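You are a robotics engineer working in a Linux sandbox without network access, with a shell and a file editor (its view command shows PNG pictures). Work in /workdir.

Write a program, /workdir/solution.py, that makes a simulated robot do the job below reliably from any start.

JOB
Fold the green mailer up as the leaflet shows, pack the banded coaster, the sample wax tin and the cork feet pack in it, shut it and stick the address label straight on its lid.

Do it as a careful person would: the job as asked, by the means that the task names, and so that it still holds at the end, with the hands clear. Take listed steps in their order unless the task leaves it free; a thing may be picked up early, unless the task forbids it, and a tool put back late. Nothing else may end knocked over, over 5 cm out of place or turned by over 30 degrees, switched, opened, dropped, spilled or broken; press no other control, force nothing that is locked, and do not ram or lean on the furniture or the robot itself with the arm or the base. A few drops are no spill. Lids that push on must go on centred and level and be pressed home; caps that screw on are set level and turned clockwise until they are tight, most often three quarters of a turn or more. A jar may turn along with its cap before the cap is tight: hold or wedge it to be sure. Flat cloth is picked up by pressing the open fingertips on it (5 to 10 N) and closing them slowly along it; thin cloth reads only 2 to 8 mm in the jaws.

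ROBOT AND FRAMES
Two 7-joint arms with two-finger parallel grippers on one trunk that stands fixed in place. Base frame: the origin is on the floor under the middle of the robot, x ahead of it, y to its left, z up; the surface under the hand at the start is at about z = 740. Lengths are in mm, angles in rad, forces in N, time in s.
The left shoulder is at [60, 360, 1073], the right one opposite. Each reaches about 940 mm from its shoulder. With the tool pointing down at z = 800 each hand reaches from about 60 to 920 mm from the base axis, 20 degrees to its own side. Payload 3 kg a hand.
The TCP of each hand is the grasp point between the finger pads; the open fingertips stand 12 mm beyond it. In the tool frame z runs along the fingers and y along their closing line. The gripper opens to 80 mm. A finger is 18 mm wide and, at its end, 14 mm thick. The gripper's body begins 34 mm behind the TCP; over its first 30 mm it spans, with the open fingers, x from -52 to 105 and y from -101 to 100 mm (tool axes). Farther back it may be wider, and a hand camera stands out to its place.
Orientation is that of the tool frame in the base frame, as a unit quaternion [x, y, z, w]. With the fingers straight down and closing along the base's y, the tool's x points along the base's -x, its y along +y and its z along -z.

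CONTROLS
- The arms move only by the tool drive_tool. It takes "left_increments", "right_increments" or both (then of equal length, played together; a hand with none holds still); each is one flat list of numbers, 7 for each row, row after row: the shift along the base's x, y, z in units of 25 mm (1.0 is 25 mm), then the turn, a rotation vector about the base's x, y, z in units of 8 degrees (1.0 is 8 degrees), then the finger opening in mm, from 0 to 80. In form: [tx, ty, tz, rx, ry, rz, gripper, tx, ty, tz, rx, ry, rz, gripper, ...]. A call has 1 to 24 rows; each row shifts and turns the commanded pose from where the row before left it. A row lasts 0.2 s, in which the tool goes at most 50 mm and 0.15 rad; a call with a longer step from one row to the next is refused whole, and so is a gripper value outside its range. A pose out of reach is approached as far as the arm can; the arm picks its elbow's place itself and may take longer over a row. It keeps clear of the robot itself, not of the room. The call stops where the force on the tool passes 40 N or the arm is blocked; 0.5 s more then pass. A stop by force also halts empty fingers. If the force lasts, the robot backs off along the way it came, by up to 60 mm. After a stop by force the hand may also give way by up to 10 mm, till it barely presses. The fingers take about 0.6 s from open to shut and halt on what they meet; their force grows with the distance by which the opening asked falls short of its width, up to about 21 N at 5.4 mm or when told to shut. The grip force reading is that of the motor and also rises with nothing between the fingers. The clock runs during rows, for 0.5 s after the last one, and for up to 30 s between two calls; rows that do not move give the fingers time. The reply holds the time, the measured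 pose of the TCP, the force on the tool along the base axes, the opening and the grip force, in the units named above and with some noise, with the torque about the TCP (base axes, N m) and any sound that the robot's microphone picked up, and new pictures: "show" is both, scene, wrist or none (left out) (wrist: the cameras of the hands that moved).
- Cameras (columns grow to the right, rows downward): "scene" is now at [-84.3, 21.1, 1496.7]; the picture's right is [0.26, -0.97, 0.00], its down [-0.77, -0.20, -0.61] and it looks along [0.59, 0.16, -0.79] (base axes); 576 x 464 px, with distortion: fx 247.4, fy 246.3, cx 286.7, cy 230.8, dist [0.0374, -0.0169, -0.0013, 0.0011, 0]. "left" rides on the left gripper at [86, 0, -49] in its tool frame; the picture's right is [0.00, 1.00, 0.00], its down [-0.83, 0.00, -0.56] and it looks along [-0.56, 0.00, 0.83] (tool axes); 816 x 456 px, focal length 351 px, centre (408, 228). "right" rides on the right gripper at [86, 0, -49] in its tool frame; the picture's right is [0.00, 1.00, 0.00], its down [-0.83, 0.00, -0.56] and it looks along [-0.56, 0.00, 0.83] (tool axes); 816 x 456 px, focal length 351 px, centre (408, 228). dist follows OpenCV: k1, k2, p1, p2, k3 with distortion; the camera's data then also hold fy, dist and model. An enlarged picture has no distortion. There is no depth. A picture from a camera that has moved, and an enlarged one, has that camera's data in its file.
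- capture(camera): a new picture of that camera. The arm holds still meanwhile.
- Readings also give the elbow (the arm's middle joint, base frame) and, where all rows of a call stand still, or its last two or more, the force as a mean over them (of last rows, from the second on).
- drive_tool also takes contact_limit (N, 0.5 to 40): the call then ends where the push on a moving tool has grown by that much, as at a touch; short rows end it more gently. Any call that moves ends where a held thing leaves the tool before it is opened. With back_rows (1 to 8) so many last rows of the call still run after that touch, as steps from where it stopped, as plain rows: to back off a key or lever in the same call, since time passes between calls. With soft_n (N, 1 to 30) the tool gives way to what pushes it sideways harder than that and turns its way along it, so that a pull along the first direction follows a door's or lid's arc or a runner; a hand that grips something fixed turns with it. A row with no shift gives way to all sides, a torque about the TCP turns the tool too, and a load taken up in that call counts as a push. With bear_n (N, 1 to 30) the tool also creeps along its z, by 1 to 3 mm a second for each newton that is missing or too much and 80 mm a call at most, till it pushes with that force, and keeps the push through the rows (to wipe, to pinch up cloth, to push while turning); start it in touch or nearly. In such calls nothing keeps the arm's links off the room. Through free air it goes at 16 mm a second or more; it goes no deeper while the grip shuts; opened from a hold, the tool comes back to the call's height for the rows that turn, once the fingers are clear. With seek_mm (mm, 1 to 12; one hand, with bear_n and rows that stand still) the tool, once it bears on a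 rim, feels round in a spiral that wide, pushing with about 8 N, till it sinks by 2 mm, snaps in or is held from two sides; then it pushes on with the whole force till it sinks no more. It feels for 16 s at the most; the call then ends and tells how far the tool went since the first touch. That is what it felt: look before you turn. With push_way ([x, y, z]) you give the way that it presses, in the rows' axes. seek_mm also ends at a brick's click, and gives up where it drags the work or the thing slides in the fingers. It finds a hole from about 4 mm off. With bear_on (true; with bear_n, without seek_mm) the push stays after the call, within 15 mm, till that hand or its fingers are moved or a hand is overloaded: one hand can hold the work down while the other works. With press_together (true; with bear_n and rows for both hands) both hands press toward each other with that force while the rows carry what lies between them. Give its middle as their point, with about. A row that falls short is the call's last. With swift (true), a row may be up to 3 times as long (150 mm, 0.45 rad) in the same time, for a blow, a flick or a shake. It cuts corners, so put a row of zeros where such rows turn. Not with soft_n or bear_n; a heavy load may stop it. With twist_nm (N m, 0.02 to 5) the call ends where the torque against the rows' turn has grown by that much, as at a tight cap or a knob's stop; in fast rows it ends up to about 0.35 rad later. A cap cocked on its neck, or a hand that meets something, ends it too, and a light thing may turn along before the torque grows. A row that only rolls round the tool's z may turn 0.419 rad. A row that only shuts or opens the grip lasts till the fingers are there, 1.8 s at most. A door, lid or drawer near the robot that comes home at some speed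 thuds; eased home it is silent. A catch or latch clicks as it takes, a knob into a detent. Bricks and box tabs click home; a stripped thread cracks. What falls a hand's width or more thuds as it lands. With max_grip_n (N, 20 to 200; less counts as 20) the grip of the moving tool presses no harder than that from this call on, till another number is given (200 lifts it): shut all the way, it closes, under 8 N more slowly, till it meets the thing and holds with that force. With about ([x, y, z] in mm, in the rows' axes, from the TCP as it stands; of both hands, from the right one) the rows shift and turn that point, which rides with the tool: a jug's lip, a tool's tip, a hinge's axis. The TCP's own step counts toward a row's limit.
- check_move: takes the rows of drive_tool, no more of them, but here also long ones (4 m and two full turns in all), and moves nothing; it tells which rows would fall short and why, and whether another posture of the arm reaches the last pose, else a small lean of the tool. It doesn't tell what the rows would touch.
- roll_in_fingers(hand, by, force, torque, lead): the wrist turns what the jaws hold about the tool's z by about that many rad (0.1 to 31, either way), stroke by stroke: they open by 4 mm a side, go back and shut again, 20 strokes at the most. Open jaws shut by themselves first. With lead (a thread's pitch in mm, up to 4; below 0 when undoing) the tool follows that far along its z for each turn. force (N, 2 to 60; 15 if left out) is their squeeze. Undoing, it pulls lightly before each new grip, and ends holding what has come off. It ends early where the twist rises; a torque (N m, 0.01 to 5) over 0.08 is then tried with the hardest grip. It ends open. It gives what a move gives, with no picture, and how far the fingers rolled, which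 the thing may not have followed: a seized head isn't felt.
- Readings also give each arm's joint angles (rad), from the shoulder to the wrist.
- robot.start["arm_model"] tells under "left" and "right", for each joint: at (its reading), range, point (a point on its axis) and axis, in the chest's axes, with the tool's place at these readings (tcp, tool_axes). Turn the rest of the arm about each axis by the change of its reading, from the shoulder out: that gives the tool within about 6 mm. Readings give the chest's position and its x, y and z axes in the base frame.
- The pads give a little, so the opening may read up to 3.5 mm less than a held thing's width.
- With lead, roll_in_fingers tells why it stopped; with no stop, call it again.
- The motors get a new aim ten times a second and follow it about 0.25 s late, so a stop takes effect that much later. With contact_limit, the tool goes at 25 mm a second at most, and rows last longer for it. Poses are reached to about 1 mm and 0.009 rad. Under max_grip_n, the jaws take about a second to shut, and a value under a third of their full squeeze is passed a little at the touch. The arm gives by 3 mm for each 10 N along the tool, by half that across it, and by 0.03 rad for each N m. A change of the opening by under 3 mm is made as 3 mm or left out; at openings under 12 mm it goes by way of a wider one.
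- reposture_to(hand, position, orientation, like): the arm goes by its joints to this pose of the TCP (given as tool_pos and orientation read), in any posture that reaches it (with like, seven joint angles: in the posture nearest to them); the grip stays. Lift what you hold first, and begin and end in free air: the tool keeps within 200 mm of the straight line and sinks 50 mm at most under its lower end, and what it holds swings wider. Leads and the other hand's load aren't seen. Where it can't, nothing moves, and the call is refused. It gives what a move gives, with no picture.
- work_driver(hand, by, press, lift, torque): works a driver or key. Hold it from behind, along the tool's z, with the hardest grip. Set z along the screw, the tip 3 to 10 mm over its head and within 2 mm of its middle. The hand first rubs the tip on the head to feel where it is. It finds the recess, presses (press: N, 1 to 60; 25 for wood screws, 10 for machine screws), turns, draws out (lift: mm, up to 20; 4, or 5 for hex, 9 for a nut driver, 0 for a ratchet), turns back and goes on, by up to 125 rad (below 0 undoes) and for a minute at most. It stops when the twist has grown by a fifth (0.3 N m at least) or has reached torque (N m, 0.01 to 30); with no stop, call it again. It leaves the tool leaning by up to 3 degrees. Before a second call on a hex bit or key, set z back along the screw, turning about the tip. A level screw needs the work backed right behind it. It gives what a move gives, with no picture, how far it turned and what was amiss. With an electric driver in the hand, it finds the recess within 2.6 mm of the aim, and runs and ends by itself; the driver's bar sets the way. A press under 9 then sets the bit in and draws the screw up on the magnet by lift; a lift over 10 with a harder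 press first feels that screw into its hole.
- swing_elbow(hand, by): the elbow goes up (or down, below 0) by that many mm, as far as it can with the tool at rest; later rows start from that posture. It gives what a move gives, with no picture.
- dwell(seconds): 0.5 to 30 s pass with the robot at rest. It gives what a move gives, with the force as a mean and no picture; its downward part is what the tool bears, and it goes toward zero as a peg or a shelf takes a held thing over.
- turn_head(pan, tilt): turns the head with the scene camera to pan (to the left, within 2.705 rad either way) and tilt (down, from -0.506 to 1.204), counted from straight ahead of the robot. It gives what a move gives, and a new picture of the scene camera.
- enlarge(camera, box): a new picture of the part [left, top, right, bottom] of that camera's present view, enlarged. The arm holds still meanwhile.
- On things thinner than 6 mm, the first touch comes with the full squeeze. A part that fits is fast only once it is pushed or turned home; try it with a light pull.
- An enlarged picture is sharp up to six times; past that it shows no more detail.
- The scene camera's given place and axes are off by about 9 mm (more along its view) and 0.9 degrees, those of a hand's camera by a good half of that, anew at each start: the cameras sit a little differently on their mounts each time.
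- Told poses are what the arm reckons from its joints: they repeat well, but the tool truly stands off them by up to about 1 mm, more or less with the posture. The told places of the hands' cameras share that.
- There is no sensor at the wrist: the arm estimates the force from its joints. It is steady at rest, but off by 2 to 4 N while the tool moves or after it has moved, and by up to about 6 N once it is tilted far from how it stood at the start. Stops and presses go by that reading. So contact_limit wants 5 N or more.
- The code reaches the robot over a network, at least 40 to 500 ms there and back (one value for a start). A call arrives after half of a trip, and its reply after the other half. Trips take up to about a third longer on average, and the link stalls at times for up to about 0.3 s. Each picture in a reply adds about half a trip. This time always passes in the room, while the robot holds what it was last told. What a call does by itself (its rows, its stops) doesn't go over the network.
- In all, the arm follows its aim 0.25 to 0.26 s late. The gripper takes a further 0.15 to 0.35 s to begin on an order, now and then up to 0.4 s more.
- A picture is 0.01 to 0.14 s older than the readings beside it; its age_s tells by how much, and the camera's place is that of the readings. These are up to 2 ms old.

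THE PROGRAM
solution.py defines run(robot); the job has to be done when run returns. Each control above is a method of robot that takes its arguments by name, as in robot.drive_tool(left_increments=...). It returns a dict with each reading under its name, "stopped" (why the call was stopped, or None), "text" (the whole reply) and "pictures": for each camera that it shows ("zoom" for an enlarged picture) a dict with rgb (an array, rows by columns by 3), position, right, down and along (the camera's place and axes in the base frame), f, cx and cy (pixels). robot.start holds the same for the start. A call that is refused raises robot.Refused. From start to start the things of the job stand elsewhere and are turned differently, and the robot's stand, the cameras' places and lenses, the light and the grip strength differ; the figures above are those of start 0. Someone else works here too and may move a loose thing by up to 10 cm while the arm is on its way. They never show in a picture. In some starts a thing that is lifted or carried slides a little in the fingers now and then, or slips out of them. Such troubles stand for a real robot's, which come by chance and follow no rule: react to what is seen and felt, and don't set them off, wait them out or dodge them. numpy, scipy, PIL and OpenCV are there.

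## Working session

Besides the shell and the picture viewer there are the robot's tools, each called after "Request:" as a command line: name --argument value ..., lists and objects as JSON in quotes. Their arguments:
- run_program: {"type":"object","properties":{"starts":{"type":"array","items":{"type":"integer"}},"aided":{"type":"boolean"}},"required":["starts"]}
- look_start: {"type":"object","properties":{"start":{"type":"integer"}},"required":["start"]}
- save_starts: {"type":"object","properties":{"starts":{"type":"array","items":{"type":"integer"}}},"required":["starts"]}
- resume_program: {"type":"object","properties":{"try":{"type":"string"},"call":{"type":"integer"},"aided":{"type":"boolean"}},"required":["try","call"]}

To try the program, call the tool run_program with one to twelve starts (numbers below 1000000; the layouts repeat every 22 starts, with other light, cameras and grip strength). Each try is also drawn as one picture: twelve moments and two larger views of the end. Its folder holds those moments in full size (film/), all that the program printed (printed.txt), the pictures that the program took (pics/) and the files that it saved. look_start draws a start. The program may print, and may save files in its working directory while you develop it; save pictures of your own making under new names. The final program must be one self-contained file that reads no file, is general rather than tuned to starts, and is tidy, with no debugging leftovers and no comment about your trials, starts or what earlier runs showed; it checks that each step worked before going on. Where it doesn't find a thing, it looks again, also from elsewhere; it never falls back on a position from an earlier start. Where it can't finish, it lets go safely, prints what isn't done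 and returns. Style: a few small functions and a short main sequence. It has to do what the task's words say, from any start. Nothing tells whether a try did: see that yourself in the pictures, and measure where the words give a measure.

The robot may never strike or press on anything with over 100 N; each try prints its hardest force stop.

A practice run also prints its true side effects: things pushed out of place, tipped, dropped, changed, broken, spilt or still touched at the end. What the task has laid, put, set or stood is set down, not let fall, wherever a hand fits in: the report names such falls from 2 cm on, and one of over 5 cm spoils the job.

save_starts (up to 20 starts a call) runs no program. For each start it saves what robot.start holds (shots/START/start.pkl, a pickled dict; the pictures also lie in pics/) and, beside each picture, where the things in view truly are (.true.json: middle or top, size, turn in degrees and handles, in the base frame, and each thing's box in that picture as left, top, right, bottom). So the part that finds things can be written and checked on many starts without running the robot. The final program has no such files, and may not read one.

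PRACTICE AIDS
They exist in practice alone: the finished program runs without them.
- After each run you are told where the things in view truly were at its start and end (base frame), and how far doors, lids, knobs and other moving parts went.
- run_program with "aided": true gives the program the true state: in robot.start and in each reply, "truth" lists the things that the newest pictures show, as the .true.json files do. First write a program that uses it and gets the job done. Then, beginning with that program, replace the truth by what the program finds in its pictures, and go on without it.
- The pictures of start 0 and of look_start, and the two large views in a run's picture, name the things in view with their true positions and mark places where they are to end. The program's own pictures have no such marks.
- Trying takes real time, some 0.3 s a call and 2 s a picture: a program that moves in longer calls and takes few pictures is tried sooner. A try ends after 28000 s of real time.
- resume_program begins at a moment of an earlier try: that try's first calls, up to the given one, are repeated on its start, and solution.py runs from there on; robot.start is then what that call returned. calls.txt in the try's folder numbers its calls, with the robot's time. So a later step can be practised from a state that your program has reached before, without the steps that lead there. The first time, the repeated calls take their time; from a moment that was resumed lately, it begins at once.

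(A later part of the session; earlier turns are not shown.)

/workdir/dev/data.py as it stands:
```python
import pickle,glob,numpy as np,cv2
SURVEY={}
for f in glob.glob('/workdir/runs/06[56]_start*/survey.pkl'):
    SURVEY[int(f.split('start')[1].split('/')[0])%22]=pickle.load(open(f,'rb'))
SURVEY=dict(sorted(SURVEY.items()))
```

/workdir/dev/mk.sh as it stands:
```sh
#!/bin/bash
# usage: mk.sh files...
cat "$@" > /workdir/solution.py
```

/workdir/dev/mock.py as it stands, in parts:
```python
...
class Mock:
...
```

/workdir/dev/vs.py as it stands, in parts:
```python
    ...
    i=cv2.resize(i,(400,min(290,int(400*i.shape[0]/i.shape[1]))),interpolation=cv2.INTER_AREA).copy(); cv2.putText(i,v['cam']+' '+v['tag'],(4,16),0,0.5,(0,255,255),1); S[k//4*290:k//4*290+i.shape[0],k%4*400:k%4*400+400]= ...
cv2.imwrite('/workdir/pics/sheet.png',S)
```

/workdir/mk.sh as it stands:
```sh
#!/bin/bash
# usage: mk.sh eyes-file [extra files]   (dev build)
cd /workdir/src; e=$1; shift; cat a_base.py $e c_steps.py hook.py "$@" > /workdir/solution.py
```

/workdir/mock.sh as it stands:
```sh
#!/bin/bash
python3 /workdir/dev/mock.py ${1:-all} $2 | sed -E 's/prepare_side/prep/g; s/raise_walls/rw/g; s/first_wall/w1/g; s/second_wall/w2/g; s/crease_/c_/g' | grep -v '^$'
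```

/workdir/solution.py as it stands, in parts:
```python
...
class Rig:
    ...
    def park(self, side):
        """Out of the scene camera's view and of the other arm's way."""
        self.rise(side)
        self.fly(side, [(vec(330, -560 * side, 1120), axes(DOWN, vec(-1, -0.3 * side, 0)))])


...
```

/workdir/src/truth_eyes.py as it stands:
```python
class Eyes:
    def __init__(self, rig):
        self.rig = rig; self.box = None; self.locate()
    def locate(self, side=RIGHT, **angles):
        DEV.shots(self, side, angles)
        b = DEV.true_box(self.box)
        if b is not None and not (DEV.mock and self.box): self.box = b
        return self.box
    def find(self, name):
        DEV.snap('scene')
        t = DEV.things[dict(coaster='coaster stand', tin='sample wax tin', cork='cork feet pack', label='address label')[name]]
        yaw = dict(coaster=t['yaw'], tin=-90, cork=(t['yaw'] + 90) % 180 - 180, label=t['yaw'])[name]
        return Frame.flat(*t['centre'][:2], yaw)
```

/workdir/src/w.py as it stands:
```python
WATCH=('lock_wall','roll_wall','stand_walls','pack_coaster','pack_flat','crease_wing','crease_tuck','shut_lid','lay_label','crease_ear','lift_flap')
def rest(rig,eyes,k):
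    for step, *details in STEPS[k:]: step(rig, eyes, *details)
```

View /workdir/runs/109_start1/film.png

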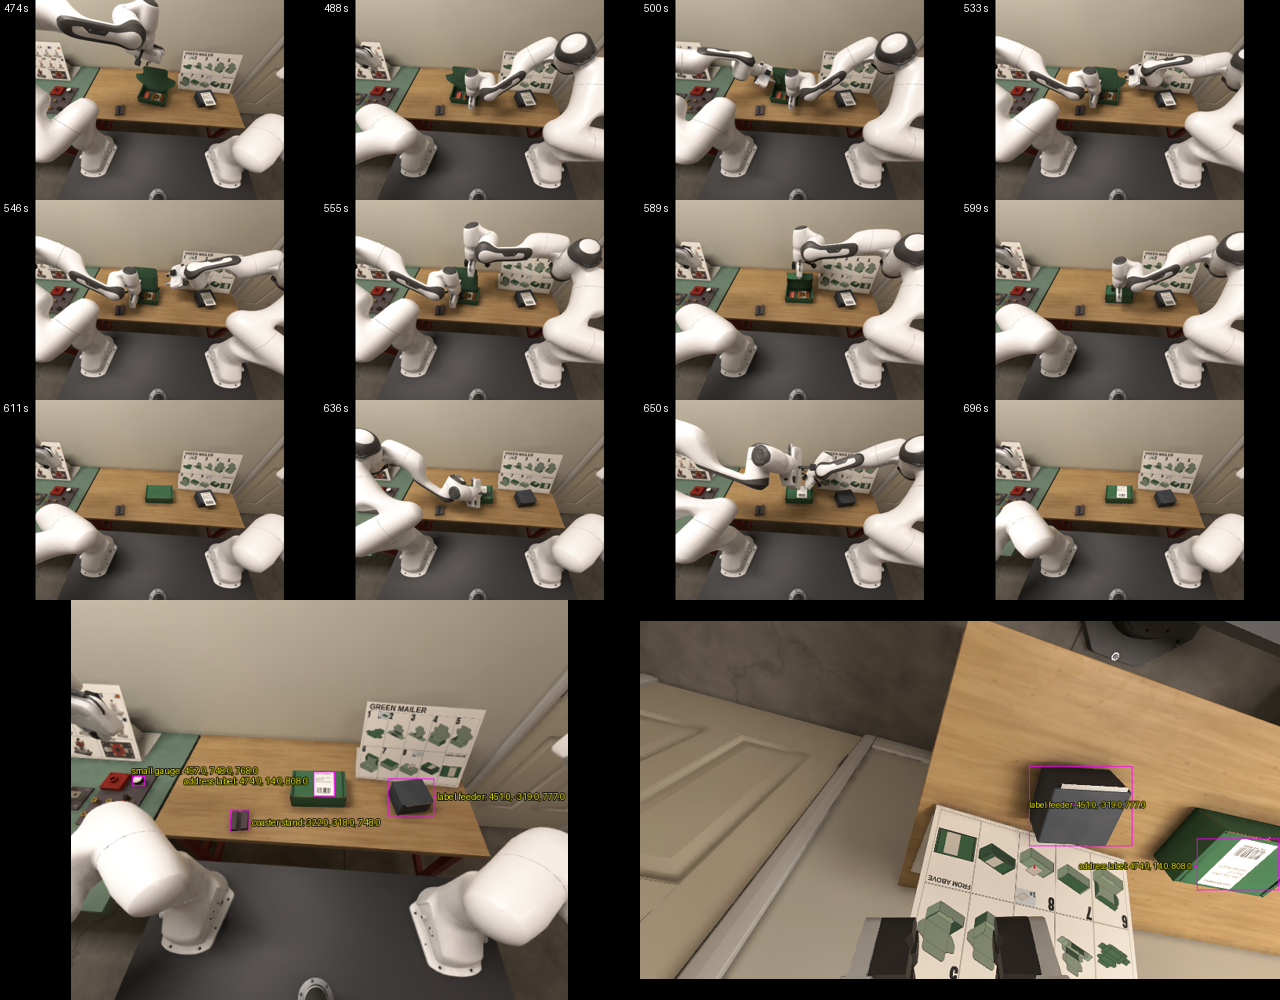

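```bash
cd /workdir; sed -n 80,140p dev/mock.py; ./mk.sh truth_eyes.py w.py; ./mock.sh 0 v | grep -A12 -B6 'pack_coaster' | cut -c1-220 | head -50; ls pics | head -80
```

```text
        s.t+=0.2*n+0.5
        return s.reply(**({'heard':'click, click'} if 'bear_n' in kw else {}))
    def reposture_to(s,hand,position,orientation,like):
        s.driving=False; R=Rot.from_quat(orientation).as_matrix(); q,e=mn(hand,np.array(position),R,like,40); q0=s.q[hand]; p0=fk(hand,q0)[2]; p=np.array(position)
        if e>2: raise Refused('no posture')
        for u in np.linspace(0,1,12)[1:]:
            s.q[hand]=q0+(q-q0)*u; t=fk(hand,s.q[hand])[2]; (t[2]>min(p[2],p0[2])-60 and s.check([hand])); a=np.clip((t-p0)@(p-p0)/max(1,(p-p0)@(p-p0)),0,1); off=np.linalg.norm(t-p0-a*(p-p0))
            if off>300: s.flag(hand[0]+':swing',-off)
            if t[2]<min(p[2],p0[2])-150 and s.n>4: s.flag(hand[0]+':sink',t[2]-min(p[2],p0[2]))
        s.cmd[hand]=p,R; s.t+=3; return s.reply()
    def dwell(s,seconds): s.t+=seconds; return s.reply()
    def turn_head(s,pan,tilt): return s.capture('scene')
    def pic(s): return dict(rgb=np.zeros((8,8,3),np.uint8),position=np.array([0,0,1500.]),right=np.array([0,-1,0.]),down=np.array([-1,0,0.]),along=np.array([0,0,-1.]),f=250,cx=200,cy=200)
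    def capture(s,camera): return s.reply(pictures={camera:s.pic()})
    def enlarge(s,camera,box): return s.reply(pictures={'zoom':s.pic()})
def one(k,src,verbose):
    os.makedirs('/tmp/mock%d'%k,exist_ok=True); os.chdir('/tmp/mock%d'%k)
    m=Mock(k); ns={}; out=sys.stdout; err=''
    try: exec(compile(src,'solution.py','exec'),ns); ns['run'](m)
    except Exception: err=traceback.format_exc()[-900:]
    sys.stdout.flush(); sys.stdout=out; by={}
    for (tag,kind),v in m.bad.items(): by.setdefault(tag,[]).append('%s %.*f'%(kind,2*(':j' in kind or 'sing' in kind),v))
    return 'L%d [%s t=%d n=%d] '%(k,m.tag,m.t,m.n)+'; '.join('%s> %s'%(t,', '.join(v)) for t,v in by.items())+('\n'+err if err else '')+('\n'+''.join(l.split('\t')[0].rstrip()[:150]+'\n' for l in open('log.txt') if l[0]!='#') if verbose else '')
if __name__=='__main__':
    import multiprocessing as mp
    ks=list(SURVEY) if sys.argv[1]=='all' else [int(x) for x in sys.argv[1].split(',')]; src=open('/workdir/solution.py').read()
    with mp.Pool(2) as P:
        for r in P.starmap(one,[(k,src,len(sys.argv)>2) for k in ks]): print(r)
L0 [label/smooth_label:9 t=585 n=291] rw/seize_front:3> r:sing 0.08; rw/seize_front:5> r:sing 0.05; prep/lift_flap:8> r:leaf/body 6; w1/stand_walls:11> l:j4 0.03; w1:6> r:leaf/Body -2; w1:7> r:leaf/body 2, r:leaf/Body 7;
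a.png
lay.png
leaf.png
m_scene.png
oth.png
rect.png
sheet.png
```

View /workdir/pics/leaf.png

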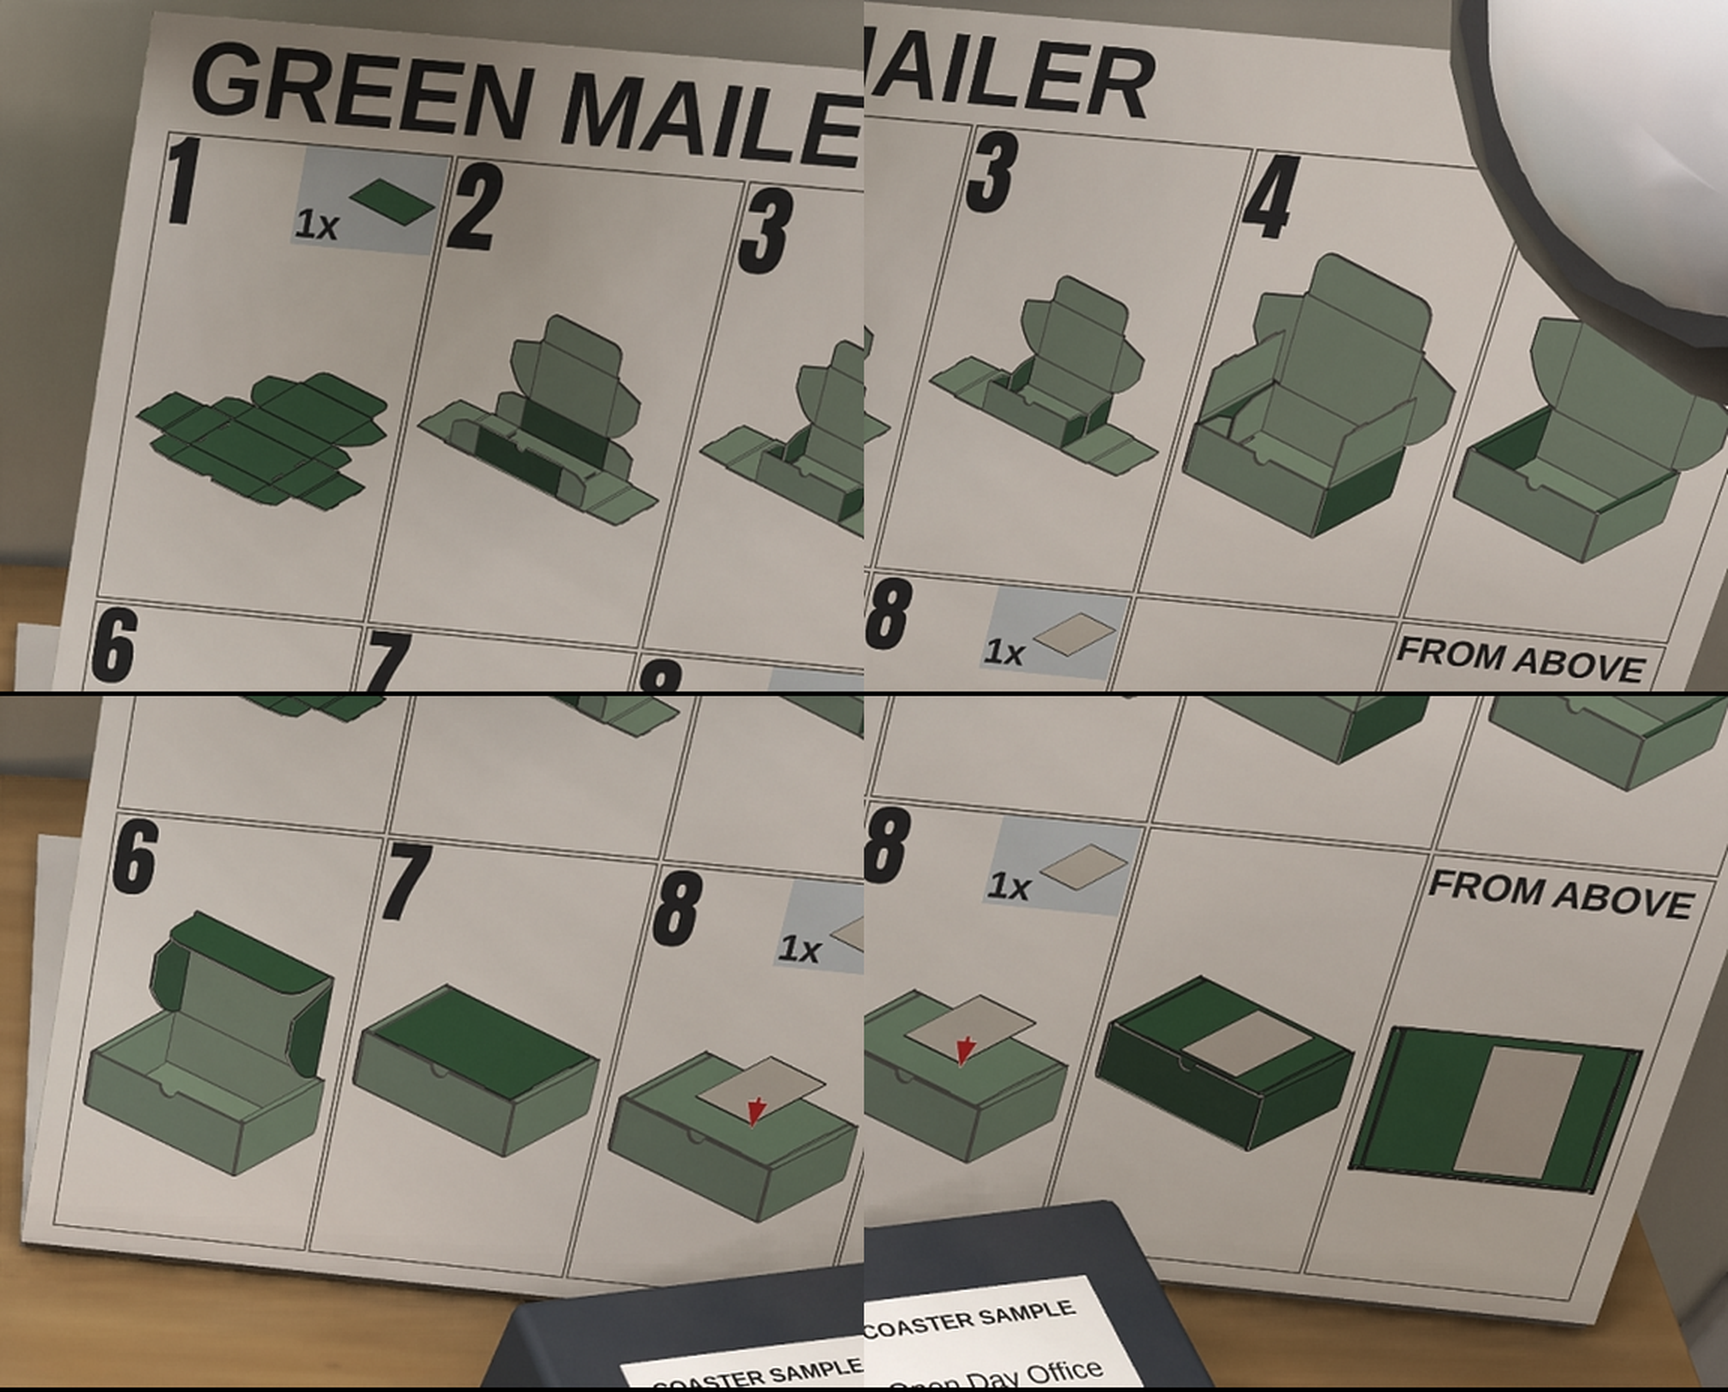

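```bash
cd /workdir; cat > dev/n1.py <<'E'
import sys,os; sys.path.insert(0,'/workdir/dev')
from mock import *
def load(k):
    m=Mock(k); ns={}; exec(compile(open('/workdir/solution.py').read(),'solution.py','exec'),ns); return m,ns
if __name__=='__main__':
  for k in range(12):
    m,ns=load(k); os.chdir('/tmp'); out=sys.stdout; D=ns['DEV']=ns['Dev'](m); sys.stdout=out
    rig=ns['Rig'](D); rig.park(-1); rig.park(1); eyes=ns['Eyes'](rig)
    R0=m.reposture_to
    def rp(**kw):
        r=R0(**kw); print(k,m.tag,np.round(kw['position']),r['left_joint angles']); return r
    m.reposture_to=rp; m.bad={}
    ns['pack_coaster'](rig,eyes); print('   ',m.q['left'].round(2).tolist(),{a:round(b,2) for a,b in m.bad.items()})
E
python3 dev/n1.py | cut -c1-200
```

```text
0 <module>/pack_coaster:2 [ 320.  432. 1080.] [0.837, -1.152, -0.933, 2.556, -0.468, 1.755, -2.11]
0 <module>/pack_coaster:17 [ 488.  141. 1140.] [2.097, -1.284, -0.992, 2.34, -1.412, 1.716, 1.863]
    [1.97, -1.49, -1.43, 2.46, -1.41, 1.6, 1.75] {('<module>/pack_coaster:18', 'l:j7'): np.float64(0.0), ('<module>/pack_coaster:18', 'l:MISS'): np.float64(-8.8), ('<module>/pack_coaster:18', 'l:j2'):
1 <module>/pack_coaster:2 [ 322.  318. 1080.] [1.26, -1.157, -0.923, 2.565, -0.467, 1.764, -2.129]
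1 <module>/pack_coaster:17 [ 403.   43. 1140.] [2.081, -1.105, -0.971, 2.435, -1.215, 1.315, 1.45]
    [2.15, -0.99, -1.49, 2.48, -1.13, 1.17, 1.27] {}
2 <module>/pack_coaster:2 [ 525.  348. 1080.] [1.55, -1.047, -1.179, 2.245, -0.93, 1.518, 0.34]
2 <module>/pack_coaster:17 [ 485.   12. 1140.] [2.366, -0.984, -1.26, 1.955, -0.844, 1.441, 1.139]
    [2.36, -1.0, -1.63, 2.21, -1.12, 1.2, 1.19] {}
3 <module>/pack_coaster:2 [ 434.  243. 1080.] [-1.532, 1.109, 2.124, 2.459, -0.868, 1.522, 0.693]
3 <module>/pack_coaster:17 [ 515.  -85. 1140.] [-0.311, 0.334, 1.209, 1.749, -0.295, 1.113, 1.402]
    [-0.11, 0.47, 0.9, 2.04, -0.49, 0.86, 1.51] {}
4 <module>/pack_coaster:2 [ 392.  388. 1080.] [1.217, -1.377, -0.93, 2.59, -0.918, 1.715, 1.232]
4 <module>/pack_coaster:17 [ 394.   10. 1140.] [2.266, -1.028, -1.091, 2.2, -0.872, 1.413, 1.626]
    [2.25, -1.0, -1.49, 2.48, -1.14, 1.18, 1.68] {}
5 <module>/pack_coaster:2 [ 553.  321. 1080.] [-1.552, 0.803, 1.886, 2.177, -0.775, 1.357, 0.645]
5 <module>/pack_coaster:17 [ 543. -147. 1140.] [-0.026, 0.62, 1.129, 1.429, -0.541, 1.266, 1.469]
    [-0.01, 0.71, 0.93, 1.76, -0.67, 1.02, 1.55] {}
6 <module>/pack_coaster:2 [ 440.  392. 1080.] [1.192, -1.12, -0.994, 2.488, -0.856, 1.524, 0.883]
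6 <module>/pack_coaster:17 [ 396.   37. 1140.] [2.188, -1.029, -1.081, 2.205, -0.77, 1.439, 1.042]
    [2.18, -0.96, -1.5, 2.46, -1.11, 1.14, 1.07] {}
7 <module>/pack_coaster:2 [ 512.  380. 1080.] [-1.7, 1.056, 1.99, 2.284, -0.921, 1.517, 0.66]
7 <module>/pack_coaster:17 [ 508.   20. 1140.] [-1.149, 0.317, 1.888, 2.024, -0.271, 1.067, 1.305]
    [-0.28, 0.19, 0.88, 2.32, -0.23, 0.71, 1.23] {}
8 <module>/pack_coaster:2 [ 477.  285. 1080.] [1.578, -1.078, -1.089, 2.369, -0.897, 1.518, 0.701]
8 <module>/pack_coaster:17 [ 532.  -52. 1140.] [-0.533, 0.759, 1.609, 1.733, -0.74, 1.306, 1.443]
    [-0.48, 0.82, 1.29, 2.01, -0.92, 1.08, 1.52] {}
9 <module>/pack_coaster:2 [ 400.  398. 1080.] [1.05, -1.17, -0.903, 2.591, -0.809, 1.537, 0.504]
9 <module>/pack_coaster:17 [ 411.   -6. 1140.] [2.335, -1.012, -1.143, 2.13, -0.891, 1.414, 1.629]
    [2.33, -1.01, -1.53, 2.4, -1.14, 1.19, 1.69] {}
10 <module>/pack_coaster:2 [ 490.  275. 1080.] [1.639, -1.066, -1.121, 2.326, -0.91, 1.517, 1.027]
10 <module>/pack_coaster:17 [ 569.  -89. 1140.] [-0.295, 0.783, 1.434, 1.506, -0.753, 1.348, 1.44]
    [-0.3, 0.87, 1.19, 1.81, -0.91, 1.13, 1.52] {}
11 <module>/pack_coaster:2 [ 560.  291. 1080.] [-1.455, 0.797, 1.855, 2.143, -0.779, 1.359, 1.135]
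11 <module>/pack_coaster:17 [ 523. -108. 1140.] [-0.322, 0.77, 1.505, 1.603, -0.756, 1.328, 1.486]
    [-0.31, 0.86, 1.24, 1.9, -0.92, 1.11, 1.57] {}
```

```bash
cd /workdir; cat dev/survey.py; cat dev/cal.py | head -70; cat > dev/n2.py <<'E'
import pickle,glob,numpy as np,cv2
from PIL import Image
V=[]
for f in sorted(glob.glob('/workdir/runs/*/views.pkl')):
    v=pickle.load(open(f,'rb')); print(f,len(v),[(x['call'],[n for n,_ in x['where']][:1],list(x['pics'])) for x in v][:3])
E
python3 dev/n2.py | cut -c1-200
```

```text
def main(g):
    g.strict=False; data=[]
    def shot(tag,cam,box=None):
        p=g.snap(cam,box=box); data.append(dict(p,tag=tag,cam=cam,pose=g.pose(cam) if cam!='scene' else None,rgb=cv2.imencode('.png',p['rgb'])[1]))
    g.note(g.robot.dwell(seconds=0.5))
    g.home(-1,(V(300,600,1120),frame(DN,(-1,0.3,0)))); g.home(1,(V(300,-600,1120),frame(DN,(-1,-0.3,0))))
    for pan in (0.55,-0.55,0.05):
        g.note(g.robot.turn_head(pan=pan,tilt=0.92)); shot('pan%g'%pan,'scene')
        if pan!=0.05: shot('zpan%g'%pan,'scene',[164,110,412,310])
    b=true_box(g)
    shot('zl','scene',[40,110,288,310]); shot('zm','scene',[164,110,412,310]); shot('zr','scene',[288,110,536,310])
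    for S in (1,-1):
        h=b.on(S)
        g.home(S,h.pose((70,-20,210),DN,FRONT,80)); g.go({S:[(None,None,80)]}); shot('A',HAND[S])
        g.go({S:[h.pose((90,60,190),DN,OUT)]}); shot('B',HAND[S])
        g.go({S:[h.pose((60,-20,130),(0.15,-0.25,-1),(1,-1,0))]}); shot('C',HAND[S])
        for n in (('address label',) if S==1 else ('banded coaster','sample wax tin','cork feet pack')):
            c=V(*g.things[n]['centre']); p=g.pose(HAND[S])[0]
            g.go({S:[(V(p[0],p[1],970),),(V(c[0]-20,c[1],max(c[2]+130,900)),frame(DN,(-1,0,0)))]}); shot(n,HAND[S])
        g.home(S,(V(300,-600*S,1120),frame(DN,(-1,-0.3*S,0))))
    pickle.dump(dict(views=data,things=g.things,start={k:v for k,v in g.robot.start.items() if k!='pictures'}),open('survey.pkl','wb'))
    print(sorted(k for k,v in g.things.items() if 'now' not in v))
def main(g):
    g.strict=False; rng=np.random.default_rng(1); out=[]
    def rp(side,c):
        lean=rot((1,0,0),side*rng.uniform(-8,40))@rot((0,1,0),rng.uniform(-25,25))
        a=rng.uniform(0,180); x=V(-cos(a),-side*sin(a),0)
        return c,lean@frame(DN,x)
    home=lambda s:(V(400,-s*300,1050),frame(DN,(0,-s,0)),70)
    for k in range(70):
        g.go({1:[home(1)],-1:[home(-1)]})
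        s=1 if k%2 else -1
        c=V(rng.uniform(380,480),rng.uniform(-30,100),rng.uniform(960,1030))
        r=g.go({-s:[rp(-s,c)]})
        d=V(rng.uniform(-150,150),0,rng.uniform(-60,100))
        p,R=rp(s,c+d+V(0,-s*300,0))
        r=g.go({s:[(p,R)]})
        if 'other arm' not in r['text']: r=g.go({s:[(c+d+V(0,s*30,0),R)]},step=15)
        if 'other arm' in r['text'] or r['stopped']: out.append((r['left_joint angles'],r['right_joint angles'],r['stopped'],r['left_grip_width']))
        g.cmd={h:g.pose(h) for h in HANDS}
        p,R=g.pose(HAND[s]); g.go({s:[(p+V(0,-s*120,0),R)]})
        pickle.dump(out,open('cal.pkl','wb'))
/workdir/runs/099_start1/views.pkl 5 [(3, [], ['zoom']), (50, ['raise_walls'], ['zoom']), (56, ['prepare_side'], ['right', 'zoom'])]
/workdir/runs/100_start1/views.pkl 1 [(0, [], ['right', 'zoom'])]
/workdir/runs/101_start1/views.pkl 1 [(2, [], ['left', 'zoom'])]
/workdir/runs/102_start1/views.pkl 9 [(3, [], ['zoom']), (48, ['raise_walls'], ['zoom']), (54, ['prepare_side'], ['right', 'zoom'])]
/workdir/runs/102_start9/views.pkl 10 [(4, [], ['zoom']), (50, ['raise_walls'], ['zoom']), (56, ['prepare_side'], ['right', 'zoom'])]
/workdir/runs/105_start1/views.pkl 6 [(13, [], ['zoom']), (19, ['prepare_side'], ['left', 'zoom']), (68, ['prepare_side'], ['zoom'])]
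/workdir/runs/106_start1/views.pkl 8 [(14, [], ['zoom']), (27, ['stand_walls'], ['right', 'zoom']), (43, ['first_wall'], ['left', 'right', 'zoom'])]
/workdir/runs/107_start1/views.pkl 4 [(0, [], ['zoom']), (77, ['pack'], ['zoom']), (83, ['crease_lid'], ['right', 'zoom'])]
/workdir/runs/108_start1/views.pkl 6 [(0, [], ['zoom']), (6, ['crease_lid'], ['right', 'zoom']), (11, ['crease_lid'], ['right', 'zoom'])]
/workdir/runs/109_start1/views.pkl 8 [(0, [], ['zoom']), (6, ['crease_lid'], ['right', 'zoom']), (11, ['crease_lid'], ['right', 'zoom'])]
```

```bash
cd /workdir; cat > dev/vdata.py <<'E'
import pickle,glob,numpy as np,cv2
from PIL import Image
def views(pat):
    out=[]
    for f in sorted(glob.glob('/workdir/runs/%s/views.pkl'%pat)):
        for x in pickle.load(open(f,'rb')): x['run']=f.split('/')[3]; out.append(x)
    return out
def dec(p): return dict(p,rgb=cv2.imdecode(p['rgb'],1))
def sheet(ims,cols,w,name='/workdir/pics/sheet.png',texts=None):
    h=int(w*ims[0].shape[0]/ims[0].shape[1]); T=[]
    for i,im in enumerate(ims):
        s=min(w/im.shape[1],h/im.shape[0]); t=np.zeros((h,w,3),np.uint8); r=cv2.resize(im,None,fx=s,fy=s,interpolation=cv2.INTER_AREA if s<1 else cv2.INTER_LINEAR)[:h,:w]; t[:r.shape[0],:r.shape[1]]=r
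        if texts: cv2.putText(t,texts[i],(4,14),0,0.45,(255,255,0),1)
        T.append(t)
    T+=[T[0]*0]*(-len(T)%cols); Image.fromarray(np.vstack([np.hstack(T[i:i+cols]) for i in range(0,len(T),cols)])).save(name)
E
cat > dev/n2.py <<'E'
from vdata import *
V=views('102_start1')[:4]+views('105_*')[1:3]+views('106_*')[1:]+views('107_*')[1:2]+views('109_*')[2:]
print(len(V)); print(dec(V[0]['pics']['zoom'])['rgb'].shape, {k:v for k,v in V[0]['pics']['zoom'].items() if k!='rgb'})
sheet([dec(x['pics']['zoom'])['rgb'] for x in V],5,380,texts=['%s %s %d'%(x['run'][:3],x['where'][0][0] if x['where'] else '',x['call']) for x in V])
H=[(x,h) for x in V for h in ('left','right') if h in x['pics']]
sheet([dec(x['pics'][h])['rgb'] for x,h in H],4,470,'/workdir/pics/a.png',texts=['%s %s %d %s'%(x['run'][:3],x['where'][0][0],x['call'],h) for x,h in H])
print({k:v for k,v in H[0][0]['pics'][H[0][1]].items() if k!='rgb'})
E
cd dev; python3 n2.py
```

```text
20
(461, 576, 3) {'position': array([ -85.3,    6.7, 1492.6]), 'right': array([ 8.490e-02, -9.964e-01, -1.000e-04]), 'down': array([-0.8199, -0.0698, -0.5683]), 'along': array([ 0.5663,  0.0483, -0.8228]), 'f': 767.0, 'cx': 318.6, 'cy': 263.8, 'age_s': 0.018}
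{'position': array([300.4, -50.6, 840.5]), 'right': array([-0.9654,  0.1516, -0.2123]), 'down': array([0.0111, 0.8367, 0.5474]), 'along': array([ 0.2606,  0.5262, -0.8094]), 'f': 351.1, 'cx': 408.0, 'cy': 228.0, 'age_s': 0.032}
```

View /workdir/pics/sheet.png

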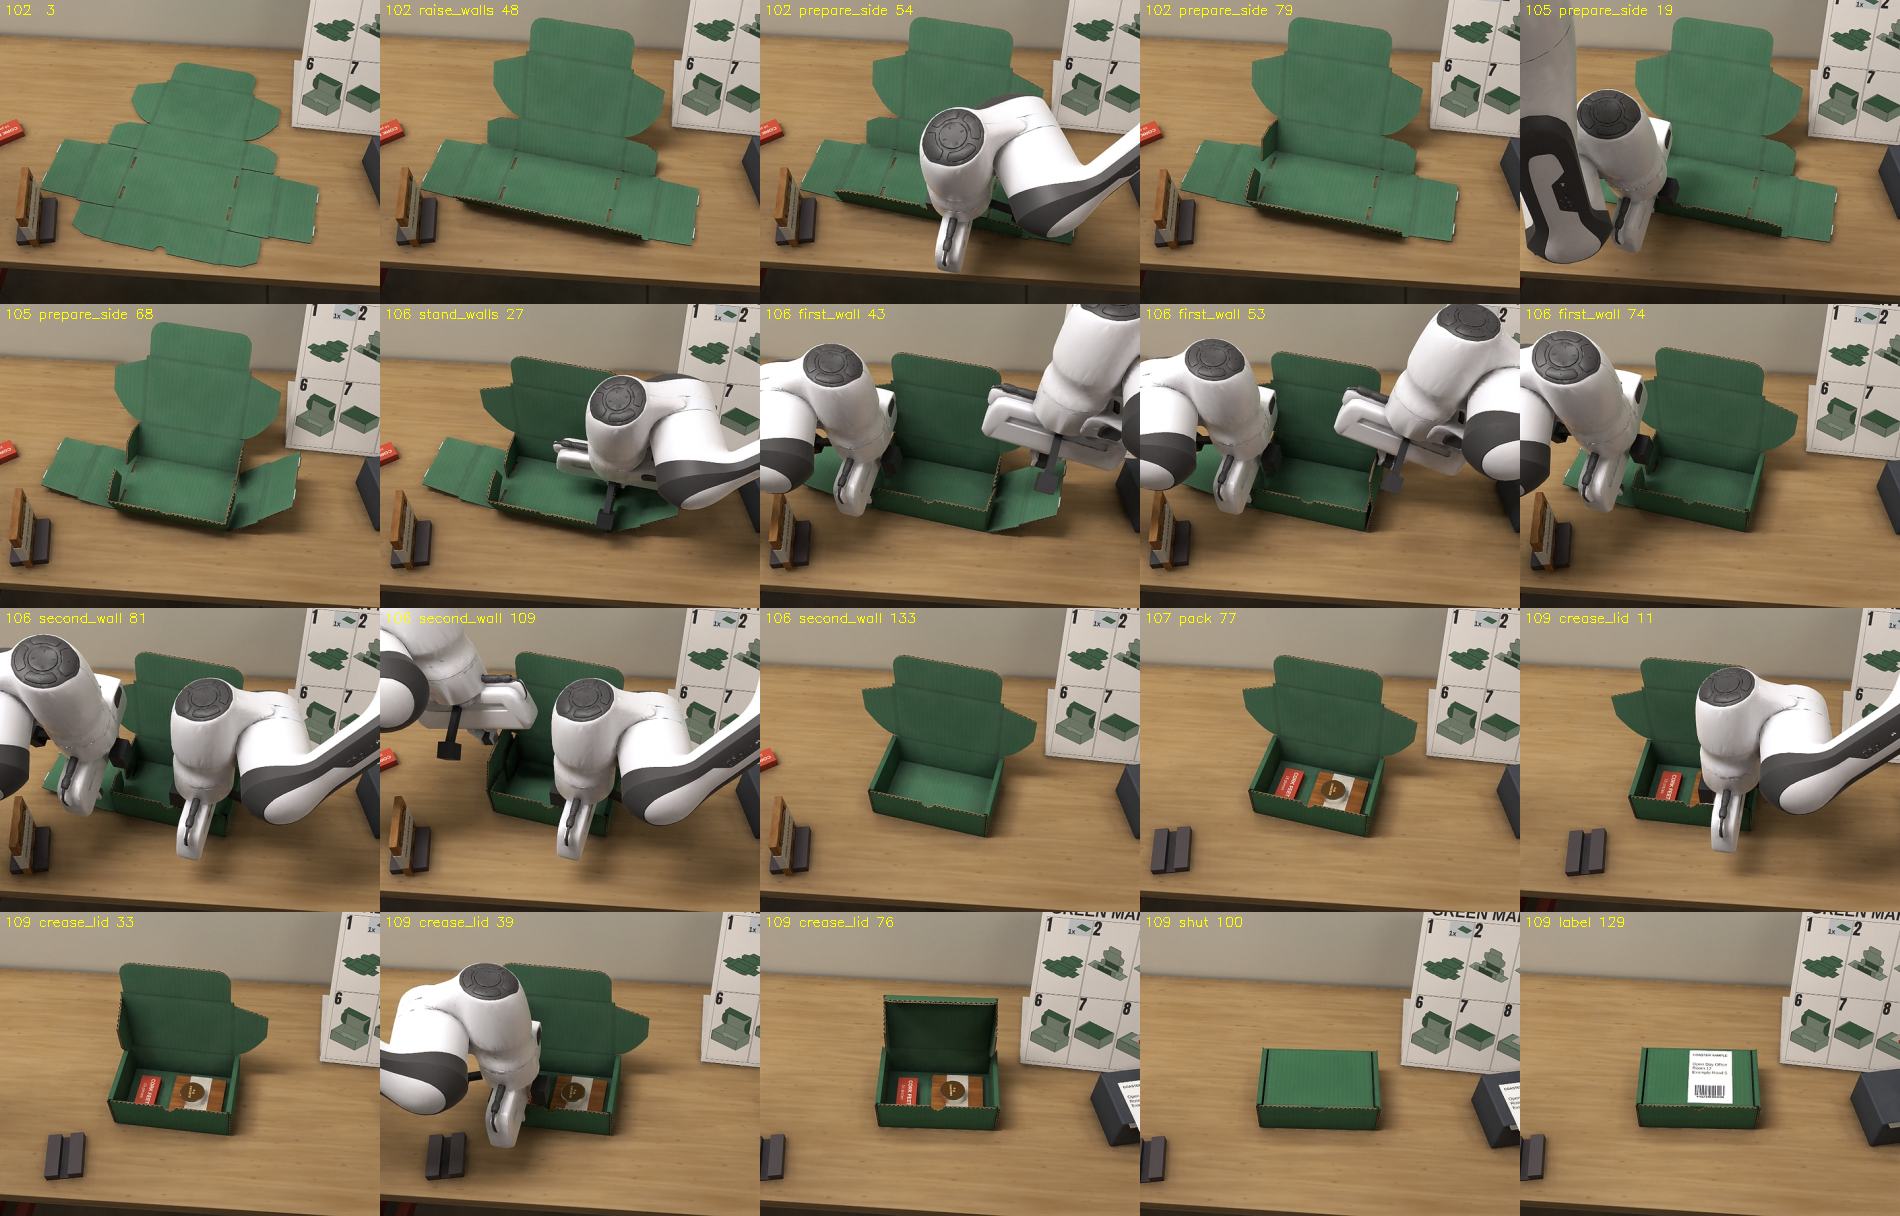

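View /workdir/pics/a.png

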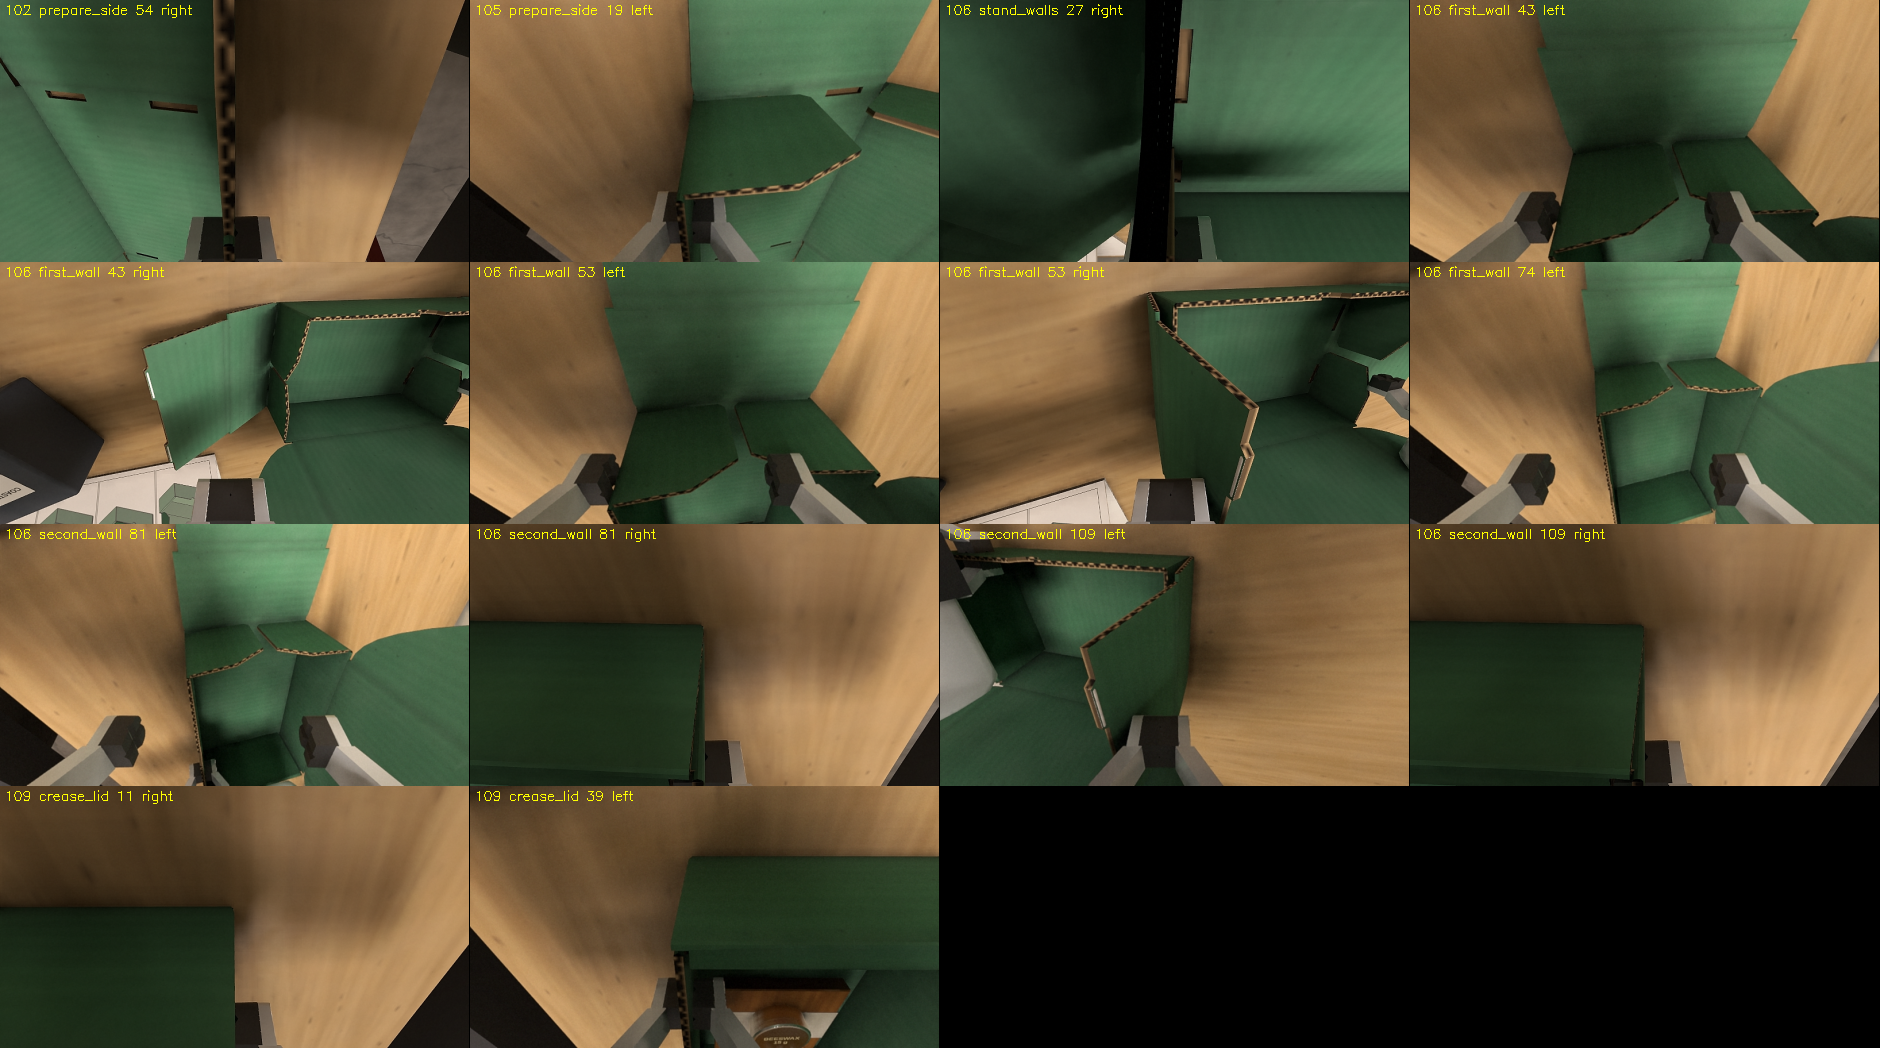

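```bash
cd /workdir/dev; cat > n3.py <<'E'
from vdata import *
from data import SURVEY
def get(k,tag,cam=None): return [dec(v) for v in SURVEY[k]['views'] if v['tag']==tag and cam in (None,v['cam'])][0]
if __name__=='__main__':
    print([(v['tag'],v['cam']) for v in SURVEY[0]['views']])
    sheet([get(k,'pan0.05')['rgb'][90:350] for k in SURVEY],3,640,texts=[str(k) for k in SURVEY])
    sheet([get(k,t,c)['rgb'] for k in (0,3,6,10) for t,c in (('A','left'),('B','left'),('C','right'),('address label','right'),('banded coaster','left'),('sample wax tin','left'),('cork feet pack','left'),('A','right'))],6,320,'/workdir/pics/a.png')
    print({k:v for k,v in get(0,'pan0.05').items() if k!='rgb'})
E
python3 n3.py
```

```text
[('pan0.55', 'scene'), ('zpan0.55', 'scene'), ('pan-0.55', 'scene'), ('zpan-0.55', 'scene'), ('pan0.05', 'scene'), ('zl', 'scene'), ('zm', 'scene'), ('zr', 'scene'), ('A', 'right'), ('B', 'right'), ('C', 'right'), ('address label', 'right'), ('A', 'left'), ('B', 'left'), ('C', 'left'), ('banded coaster', 'left'), ('sample wax tin', 'left'), ('cork feet pack', 'left')]
{'position': array([ -82. ,    4.1, 1496.4]), 'right': array([ 0.0503, -0.9987,  0.    ]), 'down': array([-0.7945, -0.04  , -0.606 ]), 'along': array([ 0.6052,  0.0305, -0.7955]), 'f': 247.4, 'cx': 286.7, 'cy': 230.8, 'fy': 246.3, 'dist': array([ 0.0374, -0.0169, -0.0013,  0.0011,  0.    ]), 'model': 'radial', 'age_s': 0.046, 'tag': 'pan0.05', 'cam': 'scene', 'pose': None}
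```

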